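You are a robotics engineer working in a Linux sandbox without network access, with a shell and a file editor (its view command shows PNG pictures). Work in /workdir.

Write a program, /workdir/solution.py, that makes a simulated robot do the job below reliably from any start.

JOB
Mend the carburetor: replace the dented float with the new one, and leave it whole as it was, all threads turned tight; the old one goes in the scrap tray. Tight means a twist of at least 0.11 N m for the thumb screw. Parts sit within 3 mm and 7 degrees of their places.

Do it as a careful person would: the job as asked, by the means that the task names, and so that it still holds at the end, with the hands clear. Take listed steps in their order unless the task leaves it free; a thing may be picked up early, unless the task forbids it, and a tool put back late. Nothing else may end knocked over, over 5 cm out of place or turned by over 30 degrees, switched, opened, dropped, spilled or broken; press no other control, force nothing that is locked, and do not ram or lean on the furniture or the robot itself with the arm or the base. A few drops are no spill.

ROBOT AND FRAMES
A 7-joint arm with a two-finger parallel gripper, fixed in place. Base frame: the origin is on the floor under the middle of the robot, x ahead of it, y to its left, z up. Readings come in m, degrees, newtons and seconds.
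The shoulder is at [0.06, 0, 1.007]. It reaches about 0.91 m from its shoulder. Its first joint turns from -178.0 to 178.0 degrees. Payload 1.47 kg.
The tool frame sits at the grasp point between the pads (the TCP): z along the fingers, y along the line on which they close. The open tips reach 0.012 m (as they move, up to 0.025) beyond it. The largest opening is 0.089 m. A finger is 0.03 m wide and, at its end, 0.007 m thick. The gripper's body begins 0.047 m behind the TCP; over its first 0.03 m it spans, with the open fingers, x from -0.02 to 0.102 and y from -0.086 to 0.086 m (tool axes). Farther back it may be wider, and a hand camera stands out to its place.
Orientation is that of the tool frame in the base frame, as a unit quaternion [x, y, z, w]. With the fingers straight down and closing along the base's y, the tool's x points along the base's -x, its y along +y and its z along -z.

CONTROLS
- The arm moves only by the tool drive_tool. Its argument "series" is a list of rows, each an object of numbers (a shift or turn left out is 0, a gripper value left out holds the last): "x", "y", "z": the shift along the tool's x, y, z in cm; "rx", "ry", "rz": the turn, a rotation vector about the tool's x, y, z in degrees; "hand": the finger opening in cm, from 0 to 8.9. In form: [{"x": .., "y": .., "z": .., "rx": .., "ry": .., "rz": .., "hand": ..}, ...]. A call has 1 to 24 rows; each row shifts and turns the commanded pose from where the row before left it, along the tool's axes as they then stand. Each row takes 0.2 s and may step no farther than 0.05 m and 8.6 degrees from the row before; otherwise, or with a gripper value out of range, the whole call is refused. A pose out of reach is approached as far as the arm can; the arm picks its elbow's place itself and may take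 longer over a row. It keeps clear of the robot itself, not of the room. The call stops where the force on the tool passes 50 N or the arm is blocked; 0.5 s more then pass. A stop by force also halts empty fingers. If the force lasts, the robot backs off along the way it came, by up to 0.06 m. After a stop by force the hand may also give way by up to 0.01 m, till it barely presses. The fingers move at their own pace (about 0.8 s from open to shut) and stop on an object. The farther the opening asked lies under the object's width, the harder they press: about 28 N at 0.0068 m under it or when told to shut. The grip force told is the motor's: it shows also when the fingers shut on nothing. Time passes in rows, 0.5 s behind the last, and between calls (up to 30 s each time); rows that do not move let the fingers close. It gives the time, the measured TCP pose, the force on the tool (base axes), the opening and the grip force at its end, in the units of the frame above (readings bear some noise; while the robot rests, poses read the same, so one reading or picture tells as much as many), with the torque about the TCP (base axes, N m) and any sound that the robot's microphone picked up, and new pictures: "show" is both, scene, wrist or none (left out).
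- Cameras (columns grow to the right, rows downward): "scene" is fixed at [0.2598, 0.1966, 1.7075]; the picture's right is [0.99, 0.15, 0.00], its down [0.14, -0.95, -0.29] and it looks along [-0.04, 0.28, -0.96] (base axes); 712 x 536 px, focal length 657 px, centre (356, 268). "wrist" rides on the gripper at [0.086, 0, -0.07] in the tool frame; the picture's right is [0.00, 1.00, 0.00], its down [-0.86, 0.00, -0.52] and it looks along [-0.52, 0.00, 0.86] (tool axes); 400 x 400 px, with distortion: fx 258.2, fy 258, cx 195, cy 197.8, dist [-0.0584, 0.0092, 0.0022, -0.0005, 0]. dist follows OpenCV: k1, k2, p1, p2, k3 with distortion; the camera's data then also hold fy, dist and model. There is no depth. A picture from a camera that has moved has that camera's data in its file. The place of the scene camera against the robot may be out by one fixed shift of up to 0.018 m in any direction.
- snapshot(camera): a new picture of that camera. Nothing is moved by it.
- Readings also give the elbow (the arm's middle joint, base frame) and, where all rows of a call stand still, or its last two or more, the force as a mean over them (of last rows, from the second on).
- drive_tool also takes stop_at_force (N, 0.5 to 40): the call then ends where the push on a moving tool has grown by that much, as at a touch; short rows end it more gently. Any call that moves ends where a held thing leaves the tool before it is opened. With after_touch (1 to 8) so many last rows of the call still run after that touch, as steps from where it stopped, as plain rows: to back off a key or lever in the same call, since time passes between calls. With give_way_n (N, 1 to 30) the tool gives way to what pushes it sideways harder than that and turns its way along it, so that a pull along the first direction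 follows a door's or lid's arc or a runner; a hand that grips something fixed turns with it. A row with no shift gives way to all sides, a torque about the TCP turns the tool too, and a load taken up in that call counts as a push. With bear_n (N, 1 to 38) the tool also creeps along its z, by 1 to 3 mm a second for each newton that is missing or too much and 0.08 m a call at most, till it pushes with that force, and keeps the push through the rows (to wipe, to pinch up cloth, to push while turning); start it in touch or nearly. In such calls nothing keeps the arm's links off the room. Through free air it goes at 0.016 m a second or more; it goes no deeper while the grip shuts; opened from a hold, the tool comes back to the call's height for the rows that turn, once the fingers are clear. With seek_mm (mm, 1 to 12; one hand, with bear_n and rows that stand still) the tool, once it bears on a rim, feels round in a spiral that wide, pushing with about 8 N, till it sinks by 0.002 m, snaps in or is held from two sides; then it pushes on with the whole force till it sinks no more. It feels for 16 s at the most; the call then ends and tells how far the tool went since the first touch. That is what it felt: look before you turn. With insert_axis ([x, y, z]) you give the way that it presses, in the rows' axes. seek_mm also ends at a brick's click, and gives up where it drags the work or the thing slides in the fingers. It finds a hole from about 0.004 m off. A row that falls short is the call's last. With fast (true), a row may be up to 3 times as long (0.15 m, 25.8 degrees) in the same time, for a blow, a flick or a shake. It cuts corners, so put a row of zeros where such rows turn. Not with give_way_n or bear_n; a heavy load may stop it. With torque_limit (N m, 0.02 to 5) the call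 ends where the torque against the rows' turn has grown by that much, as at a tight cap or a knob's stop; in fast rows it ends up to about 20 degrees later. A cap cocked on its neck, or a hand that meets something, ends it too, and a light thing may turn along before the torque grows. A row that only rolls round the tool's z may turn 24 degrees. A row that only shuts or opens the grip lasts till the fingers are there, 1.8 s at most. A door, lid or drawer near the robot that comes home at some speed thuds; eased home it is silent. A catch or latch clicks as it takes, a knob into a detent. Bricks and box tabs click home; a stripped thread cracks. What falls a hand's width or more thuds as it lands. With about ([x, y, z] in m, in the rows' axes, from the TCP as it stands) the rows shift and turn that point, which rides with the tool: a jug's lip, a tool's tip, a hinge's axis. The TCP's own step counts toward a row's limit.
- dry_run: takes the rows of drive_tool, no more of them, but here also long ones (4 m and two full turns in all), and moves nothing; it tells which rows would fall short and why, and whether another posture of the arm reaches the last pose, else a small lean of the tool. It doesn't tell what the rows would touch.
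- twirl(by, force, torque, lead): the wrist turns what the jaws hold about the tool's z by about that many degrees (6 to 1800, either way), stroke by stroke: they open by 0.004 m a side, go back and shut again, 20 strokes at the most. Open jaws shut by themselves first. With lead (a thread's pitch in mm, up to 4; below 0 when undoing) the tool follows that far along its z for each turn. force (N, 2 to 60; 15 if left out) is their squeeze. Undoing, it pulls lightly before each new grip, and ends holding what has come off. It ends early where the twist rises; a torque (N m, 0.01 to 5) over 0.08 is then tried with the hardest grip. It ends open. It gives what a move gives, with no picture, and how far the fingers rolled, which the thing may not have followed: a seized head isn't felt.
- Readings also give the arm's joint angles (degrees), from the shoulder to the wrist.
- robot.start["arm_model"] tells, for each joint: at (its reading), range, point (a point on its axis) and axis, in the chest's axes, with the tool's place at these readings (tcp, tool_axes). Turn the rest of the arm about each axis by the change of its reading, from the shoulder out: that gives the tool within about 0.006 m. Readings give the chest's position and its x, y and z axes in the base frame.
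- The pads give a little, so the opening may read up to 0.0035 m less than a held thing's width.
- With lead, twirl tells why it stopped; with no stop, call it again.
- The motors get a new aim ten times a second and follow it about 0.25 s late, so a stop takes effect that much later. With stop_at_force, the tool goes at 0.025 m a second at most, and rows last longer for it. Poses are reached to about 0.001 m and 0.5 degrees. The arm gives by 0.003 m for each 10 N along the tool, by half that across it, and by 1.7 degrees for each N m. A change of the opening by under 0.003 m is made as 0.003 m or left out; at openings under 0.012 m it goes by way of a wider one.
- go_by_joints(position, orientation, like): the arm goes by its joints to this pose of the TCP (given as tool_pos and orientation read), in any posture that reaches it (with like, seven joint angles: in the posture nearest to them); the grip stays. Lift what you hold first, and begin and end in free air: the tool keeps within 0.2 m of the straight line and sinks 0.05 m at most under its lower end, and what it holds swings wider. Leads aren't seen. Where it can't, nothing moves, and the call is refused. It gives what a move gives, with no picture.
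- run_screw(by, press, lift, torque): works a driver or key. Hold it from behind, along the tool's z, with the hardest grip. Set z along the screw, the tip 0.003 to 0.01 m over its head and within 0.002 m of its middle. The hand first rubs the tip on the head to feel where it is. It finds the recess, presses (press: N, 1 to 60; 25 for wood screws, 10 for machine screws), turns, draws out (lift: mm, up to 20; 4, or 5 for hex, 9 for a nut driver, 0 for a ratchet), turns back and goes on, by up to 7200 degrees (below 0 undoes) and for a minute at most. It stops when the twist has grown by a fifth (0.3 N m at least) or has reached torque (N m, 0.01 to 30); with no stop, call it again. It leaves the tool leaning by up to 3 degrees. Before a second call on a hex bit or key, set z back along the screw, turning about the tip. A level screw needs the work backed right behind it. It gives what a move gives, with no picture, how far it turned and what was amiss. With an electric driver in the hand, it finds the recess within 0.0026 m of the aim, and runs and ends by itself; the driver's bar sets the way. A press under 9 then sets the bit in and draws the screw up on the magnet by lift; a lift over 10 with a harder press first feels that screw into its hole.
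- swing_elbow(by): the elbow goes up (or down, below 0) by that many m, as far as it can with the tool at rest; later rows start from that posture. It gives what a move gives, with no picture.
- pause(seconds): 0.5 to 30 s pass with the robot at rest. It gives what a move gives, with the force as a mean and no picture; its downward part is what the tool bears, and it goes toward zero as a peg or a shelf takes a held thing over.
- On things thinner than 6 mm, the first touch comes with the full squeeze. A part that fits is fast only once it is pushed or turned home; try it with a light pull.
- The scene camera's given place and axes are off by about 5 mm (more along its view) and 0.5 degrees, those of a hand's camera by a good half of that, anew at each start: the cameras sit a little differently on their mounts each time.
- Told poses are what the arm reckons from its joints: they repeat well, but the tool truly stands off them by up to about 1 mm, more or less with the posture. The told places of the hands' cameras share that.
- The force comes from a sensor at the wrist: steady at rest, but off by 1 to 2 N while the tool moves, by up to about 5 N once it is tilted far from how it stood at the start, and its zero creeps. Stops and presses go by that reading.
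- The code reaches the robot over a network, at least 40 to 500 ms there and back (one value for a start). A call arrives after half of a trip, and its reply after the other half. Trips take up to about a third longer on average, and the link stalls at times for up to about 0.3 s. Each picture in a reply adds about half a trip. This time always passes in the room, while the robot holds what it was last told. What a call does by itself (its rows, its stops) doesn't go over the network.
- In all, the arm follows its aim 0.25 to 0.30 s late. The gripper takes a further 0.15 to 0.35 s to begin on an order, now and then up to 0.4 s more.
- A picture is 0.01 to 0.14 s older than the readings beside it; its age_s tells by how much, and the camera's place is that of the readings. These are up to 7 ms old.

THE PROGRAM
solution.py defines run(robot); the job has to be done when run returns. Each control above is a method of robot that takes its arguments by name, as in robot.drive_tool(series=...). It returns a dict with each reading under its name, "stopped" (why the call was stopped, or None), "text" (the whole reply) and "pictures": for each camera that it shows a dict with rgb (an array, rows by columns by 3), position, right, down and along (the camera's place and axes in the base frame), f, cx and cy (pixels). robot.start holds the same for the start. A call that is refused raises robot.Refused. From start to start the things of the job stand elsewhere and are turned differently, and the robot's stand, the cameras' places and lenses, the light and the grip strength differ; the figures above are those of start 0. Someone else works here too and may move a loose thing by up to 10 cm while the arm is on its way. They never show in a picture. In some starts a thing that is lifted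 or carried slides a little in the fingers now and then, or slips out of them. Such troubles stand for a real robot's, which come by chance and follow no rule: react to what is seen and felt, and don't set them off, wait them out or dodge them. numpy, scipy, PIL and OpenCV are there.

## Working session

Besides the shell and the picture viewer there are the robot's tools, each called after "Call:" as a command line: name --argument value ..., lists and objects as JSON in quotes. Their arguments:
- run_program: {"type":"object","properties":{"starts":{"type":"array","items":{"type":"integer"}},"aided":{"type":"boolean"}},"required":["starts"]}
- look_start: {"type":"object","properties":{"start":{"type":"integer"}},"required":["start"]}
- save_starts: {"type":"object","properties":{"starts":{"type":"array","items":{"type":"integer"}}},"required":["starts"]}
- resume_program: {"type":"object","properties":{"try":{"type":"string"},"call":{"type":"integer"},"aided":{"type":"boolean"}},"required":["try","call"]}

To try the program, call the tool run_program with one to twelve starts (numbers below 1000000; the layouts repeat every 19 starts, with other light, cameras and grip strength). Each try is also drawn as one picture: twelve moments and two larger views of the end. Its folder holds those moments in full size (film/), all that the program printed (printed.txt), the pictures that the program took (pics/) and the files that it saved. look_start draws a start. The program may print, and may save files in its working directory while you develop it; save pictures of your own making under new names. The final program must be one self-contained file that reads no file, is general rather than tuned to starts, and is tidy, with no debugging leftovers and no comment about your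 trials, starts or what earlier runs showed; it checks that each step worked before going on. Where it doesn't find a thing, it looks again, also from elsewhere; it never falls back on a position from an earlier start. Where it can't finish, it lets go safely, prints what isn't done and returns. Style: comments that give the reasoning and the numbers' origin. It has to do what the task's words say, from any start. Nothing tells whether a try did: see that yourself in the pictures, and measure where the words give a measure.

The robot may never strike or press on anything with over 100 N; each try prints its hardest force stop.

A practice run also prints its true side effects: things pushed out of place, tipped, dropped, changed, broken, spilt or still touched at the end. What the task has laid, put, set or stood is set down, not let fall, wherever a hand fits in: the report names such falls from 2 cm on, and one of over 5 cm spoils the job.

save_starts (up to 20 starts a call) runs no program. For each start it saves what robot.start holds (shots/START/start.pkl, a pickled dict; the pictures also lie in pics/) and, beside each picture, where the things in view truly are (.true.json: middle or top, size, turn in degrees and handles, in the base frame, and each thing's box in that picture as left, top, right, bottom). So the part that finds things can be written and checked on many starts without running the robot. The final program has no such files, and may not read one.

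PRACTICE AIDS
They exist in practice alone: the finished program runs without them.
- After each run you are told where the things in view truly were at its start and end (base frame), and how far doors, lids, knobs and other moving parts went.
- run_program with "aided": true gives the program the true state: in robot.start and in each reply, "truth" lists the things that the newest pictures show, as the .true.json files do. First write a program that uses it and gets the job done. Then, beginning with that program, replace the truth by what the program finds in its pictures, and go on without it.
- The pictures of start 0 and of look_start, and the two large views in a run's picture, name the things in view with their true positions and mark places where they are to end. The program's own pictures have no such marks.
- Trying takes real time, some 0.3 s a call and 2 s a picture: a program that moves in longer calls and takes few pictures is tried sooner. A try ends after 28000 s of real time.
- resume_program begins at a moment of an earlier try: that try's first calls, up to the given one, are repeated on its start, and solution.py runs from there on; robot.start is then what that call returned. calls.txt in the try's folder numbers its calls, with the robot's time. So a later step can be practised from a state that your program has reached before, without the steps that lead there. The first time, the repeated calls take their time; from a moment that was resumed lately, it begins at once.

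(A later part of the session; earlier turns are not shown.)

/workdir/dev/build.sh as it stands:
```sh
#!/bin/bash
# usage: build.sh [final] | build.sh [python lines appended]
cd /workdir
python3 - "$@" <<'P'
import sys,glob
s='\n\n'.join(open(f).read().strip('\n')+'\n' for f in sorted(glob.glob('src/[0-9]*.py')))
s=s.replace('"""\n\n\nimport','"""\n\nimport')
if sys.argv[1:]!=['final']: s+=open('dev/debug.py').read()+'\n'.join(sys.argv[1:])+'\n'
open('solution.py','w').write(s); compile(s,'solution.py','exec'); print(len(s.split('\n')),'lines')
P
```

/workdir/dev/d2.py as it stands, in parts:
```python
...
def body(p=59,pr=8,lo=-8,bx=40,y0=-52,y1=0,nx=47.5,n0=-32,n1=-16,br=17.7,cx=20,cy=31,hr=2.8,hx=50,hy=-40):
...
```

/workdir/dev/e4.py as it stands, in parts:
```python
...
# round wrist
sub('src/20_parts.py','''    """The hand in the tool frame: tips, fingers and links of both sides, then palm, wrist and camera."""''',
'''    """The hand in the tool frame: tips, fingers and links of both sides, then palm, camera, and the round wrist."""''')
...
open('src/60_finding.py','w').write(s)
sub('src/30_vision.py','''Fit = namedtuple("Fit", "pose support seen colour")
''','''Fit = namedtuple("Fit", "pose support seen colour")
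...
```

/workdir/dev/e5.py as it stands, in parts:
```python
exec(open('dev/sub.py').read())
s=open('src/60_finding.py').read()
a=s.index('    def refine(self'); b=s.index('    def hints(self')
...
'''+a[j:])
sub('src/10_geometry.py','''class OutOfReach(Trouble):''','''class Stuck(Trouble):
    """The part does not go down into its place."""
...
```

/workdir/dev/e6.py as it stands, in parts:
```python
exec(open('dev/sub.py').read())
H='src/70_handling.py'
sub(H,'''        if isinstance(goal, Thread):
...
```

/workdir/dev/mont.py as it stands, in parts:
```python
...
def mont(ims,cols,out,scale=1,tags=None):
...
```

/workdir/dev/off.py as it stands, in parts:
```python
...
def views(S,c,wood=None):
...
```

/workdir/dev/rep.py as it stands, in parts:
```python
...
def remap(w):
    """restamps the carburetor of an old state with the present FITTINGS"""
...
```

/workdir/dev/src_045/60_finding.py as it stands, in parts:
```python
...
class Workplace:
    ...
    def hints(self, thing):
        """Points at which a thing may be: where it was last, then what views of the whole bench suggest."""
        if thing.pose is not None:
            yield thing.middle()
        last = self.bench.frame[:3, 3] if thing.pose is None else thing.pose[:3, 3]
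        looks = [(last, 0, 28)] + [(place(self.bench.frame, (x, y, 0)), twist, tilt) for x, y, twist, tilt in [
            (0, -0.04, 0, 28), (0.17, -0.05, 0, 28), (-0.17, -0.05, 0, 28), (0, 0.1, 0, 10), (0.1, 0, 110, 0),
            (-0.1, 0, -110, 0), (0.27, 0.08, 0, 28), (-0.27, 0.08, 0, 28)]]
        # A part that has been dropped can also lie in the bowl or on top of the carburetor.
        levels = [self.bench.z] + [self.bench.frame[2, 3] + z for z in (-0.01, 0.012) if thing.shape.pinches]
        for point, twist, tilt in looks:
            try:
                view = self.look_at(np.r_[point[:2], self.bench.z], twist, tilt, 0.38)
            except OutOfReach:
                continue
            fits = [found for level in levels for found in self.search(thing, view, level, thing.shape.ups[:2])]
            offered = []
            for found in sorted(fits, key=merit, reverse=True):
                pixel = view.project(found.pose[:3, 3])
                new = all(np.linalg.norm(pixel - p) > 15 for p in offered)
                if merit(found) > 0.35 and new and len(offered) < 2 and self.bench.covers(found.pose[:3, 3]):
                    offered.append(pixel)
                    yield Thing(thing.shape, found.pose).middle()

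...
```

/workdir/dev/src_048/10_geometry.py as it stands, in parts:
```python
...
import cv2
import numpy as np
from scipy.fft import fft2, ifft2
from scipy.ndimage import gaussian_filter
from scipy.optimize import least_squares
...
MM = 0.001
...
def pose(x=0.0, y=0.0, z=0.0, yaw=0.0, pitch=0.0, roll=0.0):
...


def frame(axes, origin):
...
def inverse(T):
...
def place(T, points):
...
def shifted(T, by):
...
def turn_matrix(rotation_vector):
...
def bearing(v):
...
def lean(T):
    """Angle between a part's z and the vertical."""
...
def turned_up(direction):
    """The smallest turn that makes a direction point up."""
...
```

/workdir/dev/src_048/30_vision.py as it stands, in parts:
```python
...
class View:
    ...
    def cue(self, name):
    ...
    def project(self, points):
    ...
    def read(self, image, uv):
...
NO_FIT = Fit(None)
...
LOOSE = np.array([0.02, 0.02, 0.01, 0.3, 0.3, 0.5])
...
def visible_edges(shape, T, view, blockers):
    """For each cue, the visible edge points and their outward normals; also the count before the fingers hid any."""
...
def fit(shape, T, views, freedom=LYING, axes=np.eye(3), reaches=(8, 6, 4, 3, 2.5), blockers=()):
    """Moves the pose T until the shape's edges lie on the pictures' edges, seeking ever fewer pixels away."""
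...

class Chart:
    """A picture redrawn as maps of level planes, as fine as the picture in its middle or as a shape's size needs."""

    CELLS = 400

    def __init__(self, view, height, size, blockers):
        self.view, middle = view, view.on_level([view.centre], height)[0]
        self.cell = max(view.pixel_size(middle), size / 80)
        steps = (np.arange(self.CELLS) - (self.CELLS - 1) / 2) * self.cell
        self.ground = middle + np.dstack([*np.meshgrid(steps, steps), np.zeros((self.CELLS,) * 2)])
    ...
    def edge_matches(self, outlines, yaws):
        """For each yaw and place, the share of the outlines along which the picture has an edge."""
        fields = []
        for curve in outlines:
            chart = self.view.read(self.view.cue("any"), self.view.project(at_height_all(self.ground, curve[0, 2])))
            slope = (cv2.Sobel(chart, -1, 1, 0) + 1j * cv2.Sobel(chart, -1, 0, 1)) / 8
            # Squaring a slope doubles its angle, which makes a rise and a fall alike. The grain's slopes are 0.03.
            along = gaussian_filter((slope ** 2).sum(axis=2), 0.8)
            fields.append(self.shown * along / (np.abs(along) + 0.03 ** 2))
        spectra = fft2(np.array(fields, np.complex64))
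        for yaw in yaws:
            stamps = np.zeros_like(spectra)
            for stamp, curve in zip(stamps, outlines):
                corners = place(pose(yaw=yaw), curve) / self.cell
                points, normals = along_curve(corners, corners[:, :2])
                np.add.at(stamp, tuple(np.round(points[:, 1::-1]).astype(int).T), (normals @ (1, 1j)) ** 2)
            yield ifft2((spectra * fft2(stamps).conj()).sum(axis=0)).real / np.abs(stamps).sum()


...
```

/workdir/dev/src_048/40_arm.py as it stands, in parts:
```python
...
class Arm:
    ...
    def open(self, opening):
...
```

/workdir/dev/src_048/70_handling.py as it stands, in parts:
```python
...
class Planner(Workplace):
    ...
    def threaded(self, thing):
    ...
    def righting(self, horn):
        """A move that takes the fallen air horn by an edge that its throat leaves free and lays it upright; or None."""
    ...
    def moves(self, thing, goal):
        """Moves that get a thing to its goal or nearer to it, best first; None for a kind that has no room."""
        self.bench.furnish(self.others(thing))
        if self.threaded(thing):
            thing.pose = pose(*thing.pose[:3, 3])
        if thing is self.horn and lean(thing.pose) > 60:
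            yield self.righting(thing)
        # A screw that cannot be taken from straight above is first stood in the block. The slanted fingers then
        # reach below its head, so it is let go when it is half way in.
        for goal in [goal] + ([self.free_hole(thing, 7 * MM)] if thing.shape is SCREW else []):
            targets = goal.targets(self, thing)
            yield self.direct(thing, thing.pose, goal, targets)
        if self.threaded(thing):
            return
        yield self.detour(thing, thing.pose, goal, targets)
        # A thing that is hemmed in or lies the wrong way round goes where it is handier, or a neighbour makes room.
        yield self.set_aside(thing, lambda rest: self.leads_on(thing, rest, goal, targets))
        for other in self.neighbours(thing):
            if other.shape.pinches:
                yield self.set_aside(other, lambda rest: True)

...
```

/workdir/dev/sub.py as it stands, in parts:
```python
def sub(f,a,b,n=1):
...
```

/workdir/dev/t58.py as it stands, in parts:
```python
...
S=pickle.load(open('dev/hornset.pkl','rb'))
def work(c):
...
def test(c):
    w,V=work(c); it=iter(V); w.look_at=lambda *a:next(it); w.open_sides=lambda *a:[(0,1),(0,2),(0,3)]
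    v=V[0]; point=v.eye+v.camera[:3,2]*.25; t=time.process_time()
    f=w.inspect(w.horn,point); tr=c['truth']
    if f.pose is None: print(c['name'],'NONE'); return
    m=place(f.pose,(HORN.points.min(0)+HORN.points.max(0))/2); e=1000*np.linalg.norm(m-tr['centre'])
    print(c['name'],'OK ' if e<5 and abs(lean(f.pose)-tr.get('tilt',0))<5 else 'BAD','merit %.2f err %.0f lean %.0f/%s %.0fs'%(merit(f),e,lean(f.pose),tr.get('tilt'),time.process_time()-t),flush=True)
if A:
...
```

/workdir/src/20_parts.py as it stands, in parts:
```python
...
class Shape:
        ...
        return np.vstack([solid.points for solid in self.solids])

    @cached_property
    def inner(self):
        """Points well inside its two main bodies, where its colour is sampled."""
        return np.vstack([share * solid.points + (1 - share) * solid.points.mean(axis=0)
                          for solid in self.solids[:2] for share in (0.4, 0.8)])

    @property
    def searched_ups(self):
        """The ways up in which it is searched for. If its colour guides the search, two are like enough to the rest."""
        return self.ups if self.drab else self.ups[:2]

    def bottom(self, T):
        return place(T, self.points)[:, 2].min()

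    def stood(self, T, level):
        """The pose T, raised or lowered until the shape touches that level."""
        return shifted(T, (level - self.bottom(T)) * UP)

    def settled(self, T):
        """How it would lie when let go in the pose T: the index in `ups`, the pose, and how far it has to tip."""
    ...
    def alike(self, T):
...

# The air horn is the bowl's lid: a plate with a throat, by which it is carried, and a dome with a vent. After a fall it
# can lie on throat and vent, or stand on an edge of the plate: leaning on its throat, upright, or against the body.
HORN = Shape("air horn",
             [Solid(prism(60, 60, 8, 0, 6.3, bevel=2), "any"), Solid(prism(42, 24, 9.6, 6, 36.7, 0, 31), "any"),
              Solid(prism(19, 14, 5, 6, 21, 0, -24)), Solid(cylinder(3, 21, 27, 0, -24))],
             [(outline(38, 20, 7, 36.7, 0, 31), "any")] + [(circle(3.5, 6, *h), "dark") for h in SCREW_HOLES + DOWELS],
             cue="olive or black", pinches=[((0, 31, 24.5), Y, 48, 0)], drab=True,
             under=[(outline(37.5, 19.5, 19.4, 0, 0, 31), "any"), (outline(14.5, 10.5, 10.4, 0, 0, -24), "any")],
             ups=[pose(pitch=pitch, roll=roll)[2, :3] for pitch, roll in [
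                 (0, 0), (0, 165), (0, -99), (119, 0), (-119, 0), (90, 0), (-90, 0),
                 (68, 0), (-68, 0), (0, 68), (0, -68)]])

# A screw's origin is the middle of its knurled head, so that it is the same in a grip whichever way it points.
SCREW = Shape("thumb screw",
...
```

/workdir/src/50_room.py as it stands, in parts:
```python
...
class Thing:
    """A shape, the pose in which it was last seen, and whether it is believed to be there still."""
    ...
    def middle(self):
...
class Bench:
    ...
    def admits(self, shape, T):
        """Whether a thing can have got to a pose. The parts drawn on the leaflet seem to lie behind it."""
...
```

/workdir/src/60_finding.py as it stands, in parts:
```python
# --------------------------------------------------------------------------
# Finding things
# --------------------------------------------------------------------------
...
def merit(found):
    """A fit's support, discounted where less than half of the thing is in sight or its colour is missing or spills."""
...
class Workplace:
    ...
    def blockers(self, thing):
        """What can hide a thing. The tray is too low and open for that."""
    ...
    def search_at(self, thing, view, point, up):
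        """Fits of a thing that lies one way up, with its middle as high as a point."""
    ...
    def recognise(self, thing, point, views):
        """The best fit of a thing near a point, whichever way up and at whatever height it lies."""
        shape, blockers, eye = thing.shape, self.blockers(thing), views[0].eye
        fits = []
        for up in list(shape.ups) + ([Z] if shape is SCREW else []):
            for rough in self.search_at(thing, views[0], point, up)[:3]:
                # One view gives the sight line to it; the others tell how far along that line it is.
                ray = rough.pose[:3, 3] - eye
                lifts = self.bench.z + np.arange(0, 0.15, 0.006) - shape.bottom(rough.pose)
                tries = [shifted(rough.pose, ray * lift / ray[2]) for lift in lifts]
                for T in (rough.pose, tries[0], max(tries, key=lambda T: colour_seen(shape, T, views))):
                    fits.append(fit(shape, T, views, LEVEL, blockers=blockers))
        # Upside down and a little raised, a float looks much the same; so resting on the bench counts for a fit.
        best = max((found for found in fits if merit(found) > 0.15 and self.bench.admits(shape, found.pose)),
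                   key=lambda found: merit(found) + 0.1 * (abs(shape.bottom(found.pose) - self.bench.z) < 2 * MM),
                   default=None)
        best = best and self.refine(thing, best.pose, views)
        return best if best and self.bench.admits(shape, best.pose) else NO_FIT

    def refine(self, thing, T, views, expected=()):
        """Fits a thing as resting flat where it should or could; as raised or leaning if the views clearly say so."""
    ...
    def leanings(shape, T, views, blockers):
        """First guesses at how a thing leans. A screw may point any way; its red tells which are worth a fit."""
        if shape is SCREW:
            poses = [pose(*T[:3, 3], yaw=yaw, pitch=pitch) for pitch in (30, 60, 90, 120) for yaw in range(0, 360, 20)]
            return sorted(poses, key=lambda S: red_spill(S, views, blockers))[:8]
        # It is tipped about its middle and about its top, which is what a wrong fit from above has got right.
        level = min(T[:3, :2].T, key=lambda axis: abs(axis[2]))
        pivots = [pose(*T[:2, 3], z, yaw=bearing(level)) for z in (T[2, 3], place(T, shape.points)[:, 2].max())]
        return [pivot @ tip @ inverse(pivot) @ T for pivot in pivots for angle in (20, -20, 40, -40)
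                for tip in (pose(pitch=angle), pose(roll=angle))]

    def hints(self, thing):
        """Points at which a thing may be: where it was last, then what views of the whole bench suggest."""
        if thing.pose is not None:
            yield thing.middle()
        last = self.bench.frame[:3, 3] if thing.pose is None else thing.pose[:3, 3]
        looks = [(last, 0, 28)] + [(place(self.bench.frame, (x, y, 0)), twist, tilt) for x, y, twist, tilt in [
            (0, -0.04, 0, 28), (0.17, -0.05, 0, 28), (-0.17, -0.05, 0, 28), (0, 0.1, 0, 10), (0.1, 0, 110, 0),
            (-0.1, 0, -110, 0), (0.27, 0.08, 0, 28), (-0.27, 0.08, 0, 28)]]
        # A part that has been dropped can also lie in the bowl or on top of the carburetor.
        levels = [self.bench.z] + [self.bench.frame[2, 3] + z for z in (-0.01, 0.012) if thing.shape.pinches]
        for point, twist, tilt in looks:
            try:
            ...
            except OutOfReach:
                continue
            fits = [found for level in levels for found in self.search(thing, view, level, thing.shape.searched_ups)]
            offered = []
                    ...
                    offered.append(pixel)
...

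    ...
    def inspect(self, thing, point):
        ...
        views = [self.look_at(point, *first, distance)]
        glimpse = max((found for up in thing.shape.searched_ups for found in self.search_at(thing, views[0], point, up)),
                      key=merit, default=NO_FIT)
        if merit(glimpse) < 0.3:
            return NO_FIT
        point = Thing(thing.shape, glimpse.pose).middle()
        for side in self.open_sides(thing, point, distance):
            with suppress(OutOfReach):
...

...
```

```bash
cd /workdir && cat > dev/t60.py <<'E'
import sys; A0=sys.argv[1:]; sys.argv=['x']
exec(open('dev/t58.py').read())
ims=[]
for k in (15,16,13,3,5,10,7,12):
    c=S[k]; w,V=work(c)
    for v in V[:2]:
        ims+=[cv2.resize(v.rgb,(260,260)),cv2.resize(np.dstack([np.uint8(255*np.clip(cv2.GaussianBlur(v.cue('olive or black'),(0,0),1.5),0,1))]*3),(260,260))]
mont(ims,8,'v/m.png',1,['']*len(ims))
E
OMP_NUM_THREADS=1 python3 dev/t60.py
```

```text
(no output)
```

View /workdir/v/m.png

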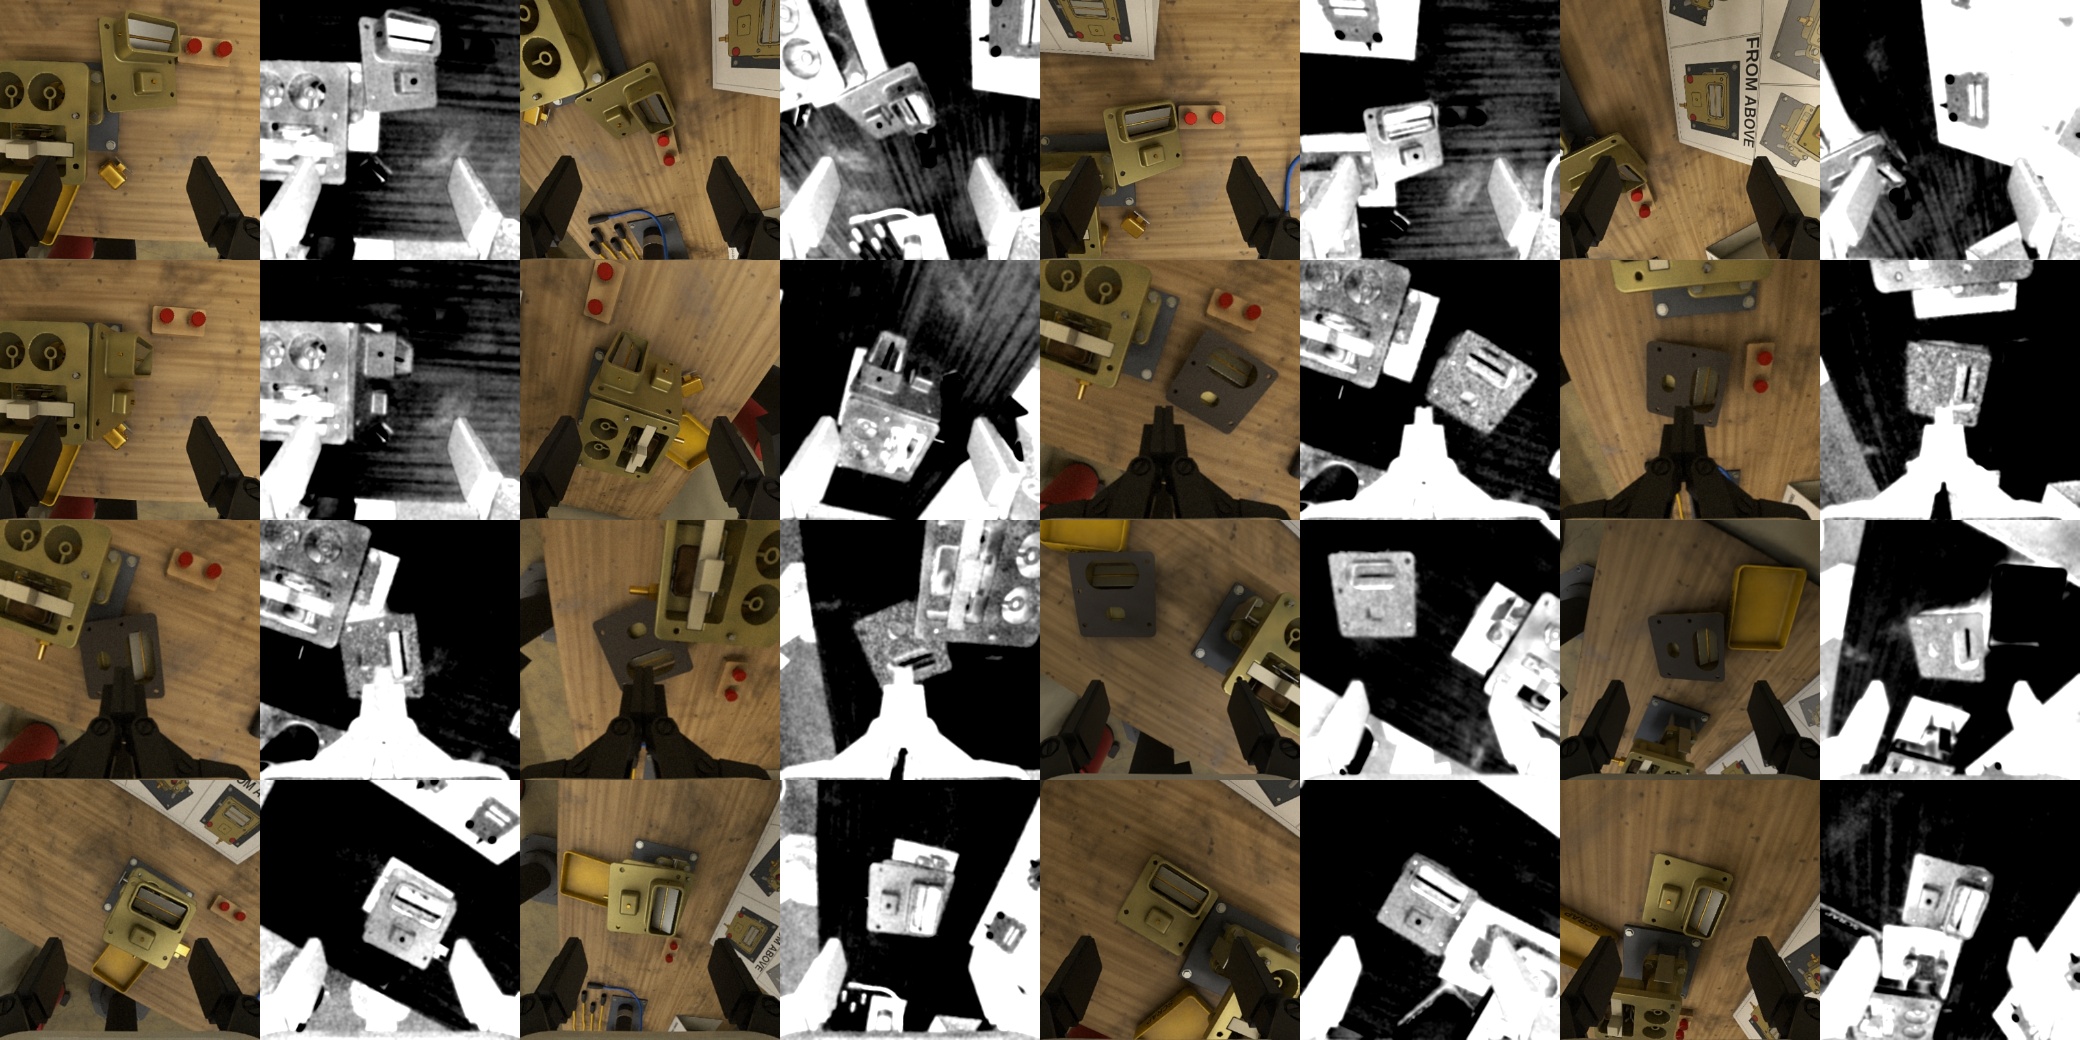

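```bash
cd /workdir && cat > dev/t61.py <<'E'
import sys; A0=sys.argv[1:]; sys.argv=['x']
exec(open('dev/t58.py').read())
HORN.ups=HORN.ups[:1]
for k in map(int,A0): test(S[k])
E
OMP_NUM_THREADS=1 python3 dev/t61.py 0 9 15 16 17 18 13 14
```

```text
021_start41:144 NONE
039_start105:159 NONE
049_start126:158 OK  merit 0.93 err 1 lean 29/29 4s
049_start126:178 BAD merit 0.51 err 27 lean 19/29 4s
049_start126:207 NONE
049_start126:346 BAD merit 0.38 err 31 lean 0/29 4s
048_start126:158 NONE
048_start126:170 NONE
```

```bash
cd /workdir && cat > dev/t62.py <<'E'
import sys; A0=sys.argv[1:]; sys.argv=['x']
exec(open('dev/t58.py').read())
from numpy.lib.stride_tricks import sliding_window_view
def edge_maps(view, count=12):
    picture = view.cue("any")
    slope = (cv2.Sobel(picture, -1, 1, 0) + 1j * cv2.Sobel(picture, -1, 0, 1)) / 8
    along = gaussian_filter((slope ** 2).sum(axis=2), 0.8)
    along = along / (np.abs(along) + G0 ** 2)
    maps = [np.clip((along * np.exp(-2j * np.pi * k / count)).real, 0, 1) ** PW for k in range(count)]
    return [cv2.GaussianBlur(cv2.dilate(m.astype(np.float32), np.ones((DL, DL))), (0, 0), 2.0) - SUB*cv2.GaussianBlur(cv2.dilate(m.astype(np.float32), np.ones((DL, DL))), (0, 0), 15.0) for m in maps]
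G0,PW,DL,SUB=0.05,3,5,0.5
def sweep(shape, point, views, level, count=40):
    cell, span, size = 3 * MM, 30, 32
    steps = np.arange(-span - size, span + size + 1) * cell
    corner = np.r_[point[:2] + steps[0], level]
    z, y, x = np.meshgrid(level + np.arange(52) * cell, point[1] + steps, point[0] + steps, indexing="ij")
    grid = np.stack([x, y, z], -1).reshape(-1, len(steps), 3)
    windows = []
    for view in views:
        uv = view.project(grid).astype(np.float32)
        maps = np.array([cv2.remap(m, uv, None, cv2.INTER_LINEAR) for m in edge_maps(view)]).reshape(12, *x.shape)
        windows.append(sliding_window_view(maps, (2 * span + 1,) * 2, axis=(2, 3)))
    leans = [pose(), pose(roll=165)] + [pose(pitch=t) @ pose(yaw=e) for t in range(15, 121, 15) for e in range(0, 360, 90)]
    found = []
    for L, yaw in itertools.product(leans, range(0, 360, 10)):
        T = shape.stood(pose(*point, yaw=yaw) @ L, level)
        total, n = 0, 0
        for view, window in zip(views, windows):
            edges = visible_edges(shape, T, view, ())[0]
            if not edges: continue
            points, normals = [np.vstack([e[k] for e in edges])[::4] for k in (0, 1)]
            c, r, l = np.round((points - corner) / cell).astype(int).T
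            way = np.round(np.arctan2(normals[:, 1], normals[:, 0]) * 12 / np.pi).astype(int) % 12
            total = total + window[way, l, r - span, c - span].sum(axis=0); n += len(points)
        if n:
            r, c = np.unravel_index(total.argmax(), total.shape)
            found.append((total[r, c] / (n + 30), shifted(T, np.array([c - span, r - span, 0]) * cell)))
    return sorted(found, key=lambda f: -f[0])
def go(w,V,point,tr,name):
    t=time.process_time(); F=[f for f in sweep(HORN,point,V,w.bench.z)[:200] if w.bench.admits(HORN,f[1])]; t1=time.process_time()-t
    bl=w.blockers(w.horn); G=[fit(HORN,T,V,LOOSE,reaches=(10,8,6,4,3,2.5),blockers=bl) for s,T in F[:30]]
    def good(f):
        m=place(f.pose,(HORN.points.min(0)+HORN.points.max(0))/2); return 1000*np.linalg.norm(m-tr['centre'])<5 and abs(lean(f.pose)-tr.get('tilt',0))<5
    b=max(G,key=merit)
    print(name,'OK ' if good(b) else 'BAD','%.2f'%merit(b),'lean %.0f/%s'%(lean(b.pose),tr.get('tilt')),'good ranks',[k for k,g in enumerate(G) if good(g)][:8],'best false %.2f'%max([merit(g) for g in G if not good(g)],default=0),'%.0f+%.0fs'%(t1,time.process_time()-t-t1),flush=True)
if A0:
  rng=np.random.default_rng(0)
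  for k in map(int,A0):
    c=S[k]; w,V=work(c); tr=c['truth']; go(w,V,np.array(tr['centre'])+np.r_[rng.uniform(-.06,.06,2),0],tr,c['name'])
E
(OMP_NUM_THREADS=1 timeout 500 python3 -u dev/t62.py 15 16 17 18 3 4 5 1 >/tmp/a 2>&1 & OMP_NUM_THREADS=1 timeout 500 python3 -u dev/t62.py 13 14 10 6 8 12 19 20 >/tmp/b 2>&1; wait); cat /tmp/a /tmp/b
```

```text
049_start126:158 OK  0.93 lean 29/29 good ranks [0, 1, 2, 3, 4, 14, 20, 22] best false 0.45 11+3s
049_start126:178 OK  0.97 lean 29/29 good ranks [0, 3, 6, 7] best false 0.63 10+3s
049_start126:207 OK  0.92 lean 29/29 good ranks [0, 1, 6] best false 0.59 10+3s
049_start126:346 OK  0.92 lean 29/29 good ranks [0, 1, 2, 16, 22] best false 0.53 11+3s
021_start49:131 OK  0.87 lean 165/165 good ranks [0, 1] best false 0.63 11+3s
023_start43:149 OK  0.94 lean 165/165 good ranks [0, 1, 9] best false 0.62 11+4s
023_start49:146 OK  0.83 lean 165/165 good ranks [0, 1, 8, 15] best false 0.69 12+4s
021_start43:135 OK  0.97 lean 7/7 good ranks [0, 1, 2, 3, 5, 6, 8, 9] best false 0.66 12+4s
048_start126:158 OK  0.74 lean 69/70 good ranks [0, 1, 5] best false 0.50 11+3s
048_start126:170 OK  0.73 lean 70/70 good ranks [2] best false 0.62 10+3s
043_start116:158 OK  0.94 lean 165/165 good ranks [0, 1] best false 0.58 11+3s
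039_start102:150 OK  0.94 lean 7/7 good ranks [0, 1, 3, 4, 5, 7, 8, 14] best false 0.63 11+3s
039_start104:239 OK  0.93 lean 12/12 good ranks [0, 1, 3, 5, 7, 11, 17, 19] best false 0.66 11+3s
044_start126:170 OK  0.95 lean 1/0 good ranks [0, 1, 2, 3, 4, 6, 8, 9] best false 0.59 12+4s
031_start75:275 OK  0.90 lean 0/0 good ranks [0, 1, 3, 5, 6, 7, 10, 23] best false 0.59 12+4s
038_start92:356 OK  0.95 lean 0/0 good ranks [0, 1, 2, 5, 6, 8, 9, 10] best false 0.61 12+4s
```

```bash
cd /workdir && python3 - <<'E'
exec(open('dev/sub.py').read())
sub('src/10_geometry.py','import numpy as np\n','import numpy as np\nfrom numpy.lib.stride_tricks import sliding_window_view\n')
sub('src/20_parts.py','''             ups=[pose(pitch=pitch, roll=roll)[2, :3] for pitch, roll in [
                 (0, 0), (0, 165), (0, -99), (119, 0), (-119, 0), (90, 0), (-90, 0),
                 (68, 0), (-68, 0), (0, 68), (0, -68)]])''','''             ups=(Z, pose(roll=165)[2, :3]))''')
sub('src/20_parts.py','''# The air horn is the bowl's lid: a plate with a throat, by which it is carried, and a dome with a vent. After a fall it
# can lie on throat and vent, or stand on an edge of the plate: leaning on its throat, upright, or against the body.''',
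'''# The air horn is the bowl's lid: a plate with a throat, by which it is carried, and a dome with a vent. Upside down it
# rests on throat and vent, 15 degrees off level.''')
sub('src/20_parts.py','''    @property
    def searched_ups(self):
        """The ways up in which it is searched for. If its colour guides the search, two are like enough to the rest."""
        return self.ups if self.drab else self.ups[:2]

''','')
sub('src/30_vision.py','''class Chart:
''','''def edge_field(picture, faint):
    """Edges as complex numbers, of length 1/2 where the slope is `faint` and up to 1 where it is steeper."""
    slope = (cv2.Sobel(picture, -1, 1, 0) + 1j * cv2.Sobel(picture, -1, 0, 1)) / 8
    # Squaring a slope doubles its angle, which makes a rise and a fall alike.
    along = gaussian_filter((slope ** 2).sum(axis=2), 0.8)
    return along / (np.abs(along) + faint ** 2)


class Chart:
''')
sub('src/30_vision.py','''            slope = (cv2.Sobel(chart, -1, 1, 0) + 1j * cv2.Sobel(chart, -1, 0, 1)) / 8
            # Squaring a slope doubles its angle, which makes a rise and a fall alike. The grain's slopes are 0.03.
            along = gaussian_filter((slope ** 2).sum(axis=2), 0.8)
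            fields.append(self.shown * along / (np.abs(along) + 0.03 ** 2))
''','''            # The grain's slopes are 0.03.
            fields.append(self.shown * edge_field(chart, 0.03))
''')
sub('src/30_vision.py','''# --------------------------------------------------------------------------
# Calibrating the hand camera''','''def edge_votes(view, grid, ways):
    """For each of so many ways that an edge can run, how near to such an edge a view shows each point of a grid."""
    field, pixels = edge_field(view.cue("any"), 0.05), view.project(grid.reshape(-1, *grid.shape[-2:]))
    votes = []
    for way in range(ways):
        match = np.clip((field * np.exp(-2j * np.pi * way / ways)).real, 0, 1).astype(np.float32)
        near = cv2.dilate(match ** 3, np.ones((5, 5)))
        # Where there are edges all over, meeting one says less.
        votes.append(view.read(cv2.GaussianBlur(near, (0, 0), 2) - 0.5 * cv2.GaussianBlur(near, (0, 0), 15), pixels))
    return np.reshape(votes, (ways, *grid.shape[:-1]))


def fallen_poses(shape, point, views, level):
    """Rough poses of a plate that has fallen within 0.12 m of a point and stands on an edge at any lean, best first.

    Every lean and yaw is tried at every place of a grid; the steps are within what a fit can make good."""
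    cell, span, ways = 3 * MM, 40, 12
    radius = int(np.linalg.norm(shape.points, axis=1).max() / cell) + 2
    steps, heights = np.arange(-span - radius, span + radius + 1) * cell, np.arange(2 * radius) * cell
    grid = np.stack(np.meshgrid(point[0] + steps, point[1] + steps, level + heights, indexing="ij"), -1)
    grid = grid.transpose(2, 0, 1, 3)
    windows = [sliding_window_view(edge_votes(view, grid, ways), (2 * span + 1,) * 2, axis=(2, 3)) for view in views]
    leans = [turned_up(up) for up in shape.ups]
    leans += [pose(pitch=angle) @ pose(yaw=edge) for angle in range(15, 121, 15) for edge in range(0, 360, 90)]
    found = []
    for leaning, yaw in itertools.product(leans, range(0, 360, 10)):
        T = shape.stood(pose(*point, yaw=yaw) @ leaning, level)
        # Thirty blank votes are added, so that a pose which shows few edges cannot win by chance.
        votes, count = np.zeros((2 * span + 1,) * 2), 30
        for view, window in zip(views, windows):
            for points, normals, _ in visible_edges(shape, T, view, ())[0]:
                x, y, z = np.round((points[::4] - grid[0, 0, 0]) / cell).astype(int).T
                way = np.round(np.angle(normals[::4] @ (1, 1j)) * ways / np.pi).astype(int) % ways
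                votes += window[way, z, x - span, y - span].sum(axis=0)
                count += len(way)
        best = np.array(np.unravel_index(votes.argmax(), votes.shape))
        found.append((votes.max() / count, shifted(T, np.r_[best - span, 0] * cell)))
    return [T for _, T in sorted(found, key=lambda pair: -pair[0])]


# --------------------------------------------------------------------------
# Calibrating the hand camera''')
sub('src/60_finding.py','''        best = best and self.refine(thing, best.pose, views)
        return best if best and self.bench.admits(shape, best.pose) else NO_FIT
''','''        fits = [self.refine(thing, best.pose, views)] if best else []
        if shape is HORN and max(map(merit, fits), default=0.0) < 0.8:
            # It is large enough to come to rest on an edge, leaning on its own throat or on something else.
            starts = (T for T in fallen_poses(shape, point, views, self.bench.z) if self.bench.admits(shape, T))
            fits += [fit(shape, T, views, LOOSE, reaches=(10, 8, 6, 4, 3, 2.5), blockers=blockers)
                     for T in itertools.islice(starts, 30)]
        return max((found for found in fits if self.bench.admits(shape, found.pose)), key=merit, default=NO_FIT)
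''')
sub('src/60_finding.py','''        # It is tipped about its middle and about its top, which is what a wrong fit from above has got right.
        level = min(T[:3, :2].T, key=lambda axis: abs(axis[2]))
        pivots = [pose(*T[:2, 3], z, yaw=bearing(level)) for z in (T[2, 3], place(T, shape.points)[:, 2].max())]
        return [pivot @ tip @ inverse(pivot) @ T for pivot in pivots for angle in (20, -20, 40, -40)
                for tip in (pose(pitch=angle), pose(roll=angle))]''','''        level = min(T[:3, :2].T, key=lambda axis: abs(axis[2]))
        return [frame(turn_matrix(np.radians(tip) * axis) @ T[:3, :3], T[:3, 3])
                for tip in (20, -20, 40, -40) for axis in pose(yaw=bearing(level))[:3, :2].T]''')
sub('src/60_finding.py','''thing.shape.searched_ups)]''','''thing.shape.ups[:2])]''')
sub('src/60_finding.py','''        glimpse = max((found for up in thing.shape.searched_ups for found in self.search_at(thing, views[0], point, up)),
                      key=merit, default=NO_FIT)
        if merit(glimpse) < 0.3:
            return NO_FIT
        point = Thing(thing.shape, glimpse.pose).middle()
''','''        glimpse = max((found for up in thing.shape.ups[:2] for found in self.search_at(thing, views[0], point, up)),
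                      key=merit, default=NO_FIT)
        # One view does not tell a leaning air horn from the body's edges, so that is looked for even without a sign.
        if merit(glimpse) > (0.6 if thing is self.horn else 0.3):
            point = Thing(thing.shape, glimpse.pose).middle()
        elif thing is not self.horn:
            return NO_FIT
''')
sub('src/70_handling.py','''        if thing is self.horn and lean(thing.pose) > 60:
            yield self.righting(thing)
        # A screw''','''        # A screw''')
sub('src/70_handling.py','''        if self.threaded(thing):
            return
        yield self.detour''','''        if self.threaded(thing):
            return
        if thing is self.horn and lean(thing.pose) > 60:
            yield self.righting(thing)
        yield self.detour''')
E
grep -n "searched_ups" src/*.py; diff dev/src_045/60_finding.py src/60_finding.py
python3 - <<'E'
s=open('/workdir/dev/t58.py').read()
s=s.replace("point=v.eye+v.camera[:3,2]*.25;","point=v.eye+v.camera[:3,2]*.25; point[2]=max(point[2],w.bench.z+.02) if c['truth']['centre'][2]<w.bench.z+.1 else c['truth']['centre'][2];")
open('/workdir/dev/t58.py','w').write(s)
E
(OMP_NUM_THREADS=1 timeout 500 python3 -u dev/t58.py 0 2 >/tmp/a 2>&1 & OMP_NUM_THREADS=1 timeout 500 python3 -u dev/t58.py 1 2 >/tmp/b 2>&1; wait); sort /tmp/a /tmp/b
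```

```text
154a155
>         arm = self.arm
156,158c157,165
<             length, angle = apart(self.arm.aim, leg)
<             if length > 1 * MM or angle > 1:
<                 self.arm.move(leg, step=0.025 if self.held else 0.04)
---
>             length, angle = apart(arm.aim, leg)
>             poses = arm.path(arm.aim, leg, 0.025 if self.held else 0.04) if length > 1 * MM or angle > 1 else []
>             while poses:
>                 # Wound up, the arm lets its elbow swing out, some 20 mm a row. It is 60 mm thick and could hit the wall.
>                 if place(self.bench.local, arm.reply["elbow"])[0] < Bench.WALL + 0.18:
>                     arm.raise_elbow()
>                 count = 4 if arm.wound_up() else 24
>                 arm.follow(poses[:count])
>                 del poses[:count]
230c237
<         """Fits of a thing anywhere in a view, best first, but for those that are some other thing's picture."""
---
>         """Fits of a thing anywhere on the bench, best first, but for those that are some other thing's picture."""
239c246
<             return any(solid.hides(view.eye, sight, 1 * MM)[0] for solid in taken)
---
>             return not self.bench.admits(shape, T) or any(solid.hides(view.eye, sight, 1 * MM)[0] for solid in taken)
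245a253,257
>     def search_at(self, thing, view, point, up):
>         """Fits of a thing that lies one way up, with its middle as high as a point."""
>         level = point[2] - np.ptp(place(turned_up(up), thing.shape.points)[:, 2]) / 2
>         return self.search(thing, view, max(level, self.bench.z), [up], 2)
> 
251,252c263
<             level = point[2] - np.ptp(place(turned_up(up), shape.points)[:, 2]) / 2
<             for rough in self.search(thing, views[0], max(level, self.bench.z), [up], 2)[:3]:
---
>             for rough in self.search_at(thing, views[0], point, up)[:3]:
260,262c271,280
<         best = max((found for found in fits if merit(found) > 0.15), default=None,
<                    key=lambda found: merit(found) + 0.1 * (abs(shape.bottom(found.pose) - self.bench.z) < 2 * MM))
<         return self.refine(thing, best.pose, views) if best else NO_FIT
---
>         best = max((found for found in fits if merit(found) > 0.15 and self.bench.admits(shape, found.pose)),
>                    key=lambda found: merit(found) + 0.1 * (abs(shape.bottom(found.pose) - self.bench.z) < 2 * MM),
>                    default=None)
>         fits = [self.refine(thing, best.pose, views)] if best else []
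>         if shape is HORN and max(map(merit, fits), default=0.0) < 0.8:
>             # It is large enough to come to rest on an edge, leaning on its own throat or on something else.
>             starts = (T for T in fallen_poses(shape, point, views, self.bench.z) if self.bench.admits(shape, T))
>             fits += [fit(shape, T, views, LOOSE, reaches=(10, 8, 6, 4, 3, 2.5), blockers=blockers)
>                      for T in itertools.islice(starts, 30)]
>         return max((found for found in fits if self.bench.admits(shape, found.pose)), key=merit, default=NO_FIT)
291a310
>         level = min(T[:3, :2].T, key=lambda axis: abs(axis[2]))
293c312
<                 for tip in (20, -20, 40, -40) for axis in pose(yaw=bearing(T[:3, 0]))[:3, :2].T]
---
>                 for tip in (20, -20, 40, -40) for axis in pose(yaw=bearing(level))[:3, :2].T]
315c334
<                 if merit(found) > 0.35 and new and len(offered) < 2 and self.bench.covers(found.pose[:3, 3]):
---
>                 if merit(found) > 0.35 and new and len(offered) < 2:
334,335c353,358
<         glimpse = self.search(thing, views[0], max(point[2] - 0.01, self.bench.z), thing.shape.ups[:2], 2)
<         if not glimpse or merit(glimpse[0]) < 0.3:
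---
>         glimpse = max((found for up in thing.shape.ups[:2] for found in self.search_at(thing, views[0], point, up)),
>                       key=merit, default=NO_FIT)
>         # One view does not tell a leaning air horn from the body's edges, so that is looked for even without a sign.
>         if merit(glimpse) > (0.6 if thing is self.horn else 0.3):
>             point = Thing(thing.shape, glimpse.pose).middle()
>         elif thing is not self.horn:
337d359
<         point = Thing(thing.shape, glimpse[0].pose).middle()
021_start41:144 OK  merit 0.87 err 3 lean 5/5 5s
021_start43:135 OK  merit 0.97 err 0 lean 7/7 5s
021_start45:130 OK  merit 0.85 err 2 lean 0/0 4s
021_start49:131 OK  merit 0.86 err 2 lean 165/165 4s
023_start43:149 OK  merit 0.94 err 1 lean 165/165 4s
023_start49:146 OK  merit 0.84 err 1 lean 165/165 4s
031_start75:275 OK  merit 0.92 err 2 lean 0/0 4s
038_start92:356 OK  merit 0.95 err 1 lean 0/0 4s
039_start102:150 OK  merit 0.94 err 2 lean 7/7 5s
039_start103:147 OK  merit 0.91 err 1 lean 4/4 5s
039_start104:239 OK  merit 0.93 err 1 lean 12/12 5s
039_start105:159 OK  merit 0.86 err 2 lean 7/8 5s
043_start116:158 OK  merit 0.90 err 2 lean 165/165 4s
043_start120:269 OK  merit 0.95 err 2 lean 4/4 5s
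044_start126:170 OK  merit 0.96 err 1 lean 0/0 4s
048_start126:158 OK  merit 0.74 err 1 lean 69/70 18s
048_start126:170 OK  merit 0.82 err 2 lean 69/70 18s
049_start126:158 OK  merit 0.93 err 1 lean 29/29 18s
049_start126:178 OK  merit 0.97 err 2 lean 29/29 19s
049_start126:207 BAD merit 0.27 err 304 lean 116/29 18s
049_start126:346 OK  merit 0.92 err 1 lean 29/29 19s
```

```bash
cd /workdir && dev/build.sh "$(cat dev/exp_horn.py)" "RESUME='/workdir/runs/044_start126/state3.pkl'" "FAULT_SEED=1"
```

```text
2525 lines
```

Call:
resume_program --try "044_start126" --call 130 --aided true

```text
start 126: the program ran to its end; ended at 2236 s after 1007 calls; force stops 0; side effects: cb holder was pushed out of place; cb top is still touched; picture: runs/050_start126/film.png
truly, at the start (base frame, m): new float middle [0.343, 0.338, 0.73], turned -88.0 degrees; air horn middle [0.344, 0.457, 0.854], turned -45.0 degrees; thumb screw middle [0.28, 0.464, 0.843], turned -45.0 degrees; thumb screw middle [0.351, 0.393, 0.843], turned -45.0 degrees; scrap top [0.219, 0.387, 0.724], turned -157.0 degrees; scrap tray middle [0.219, 0.387, 0.734], turned -157.0 degrees
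truly, at the end (base frame, m): new float middle [0.258, 0.298, 0.73], turned 15.0 degrees; air horn middle [0.343, 0.458, 0.883], turned -45.0 degrees; thumb screw middle [0.572, 0.399, 0.74], turned -88.0 degrees; thumb screw middle [0.615, 0.41, 0.74], turned -61.0 degrees; scrap tray middle [0.219, 0.388, 0.734], turned -157.0 degrees; screw block middle [0.594, 0.405, 0.729], turned 13.0 degrees; leaflet middle [0.532, 0.741, 0.853], turned -52.0 degrees; coil lead middle [0.648, 0.189, 0.816]; lead boot middle [0.54, 0.123, 0.729], turned -46.0 degrees
0 [111.9 13.7 -83.6 | 0.0 32.3 0.2] lean 32 ok
1 [196.9 48.1 -73.8 | -173.3 0.5 147.1] lean 147 ok
ng
    self.put(place_to)
    ~~~~~~~~^^^^^^^^^^
  File "solution.py", line 2387, in g
    try: r=f(self,*a,**k)
           ~^^^^^^^^^^^^^
  File "solution.py", line 2061, in put
    target = self.take_aim(target, goal)
  File "solution.py", line 2098, in take_aim
    view = self.arm.look()
  File "solution.py", line 975, in look
    return self.view_of(self.picture(camera), camera)
                        ~~~~~~~~~~~~^^^^^^^^
  File "solution.py", line 2520, in _pic
    if _tm.time()-_T0>CAP_S: raise RuntimeError('cap')
                             ^^^^^^^^^^^^^^^^^^^^^^^^^
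RuntimeError: cap
```

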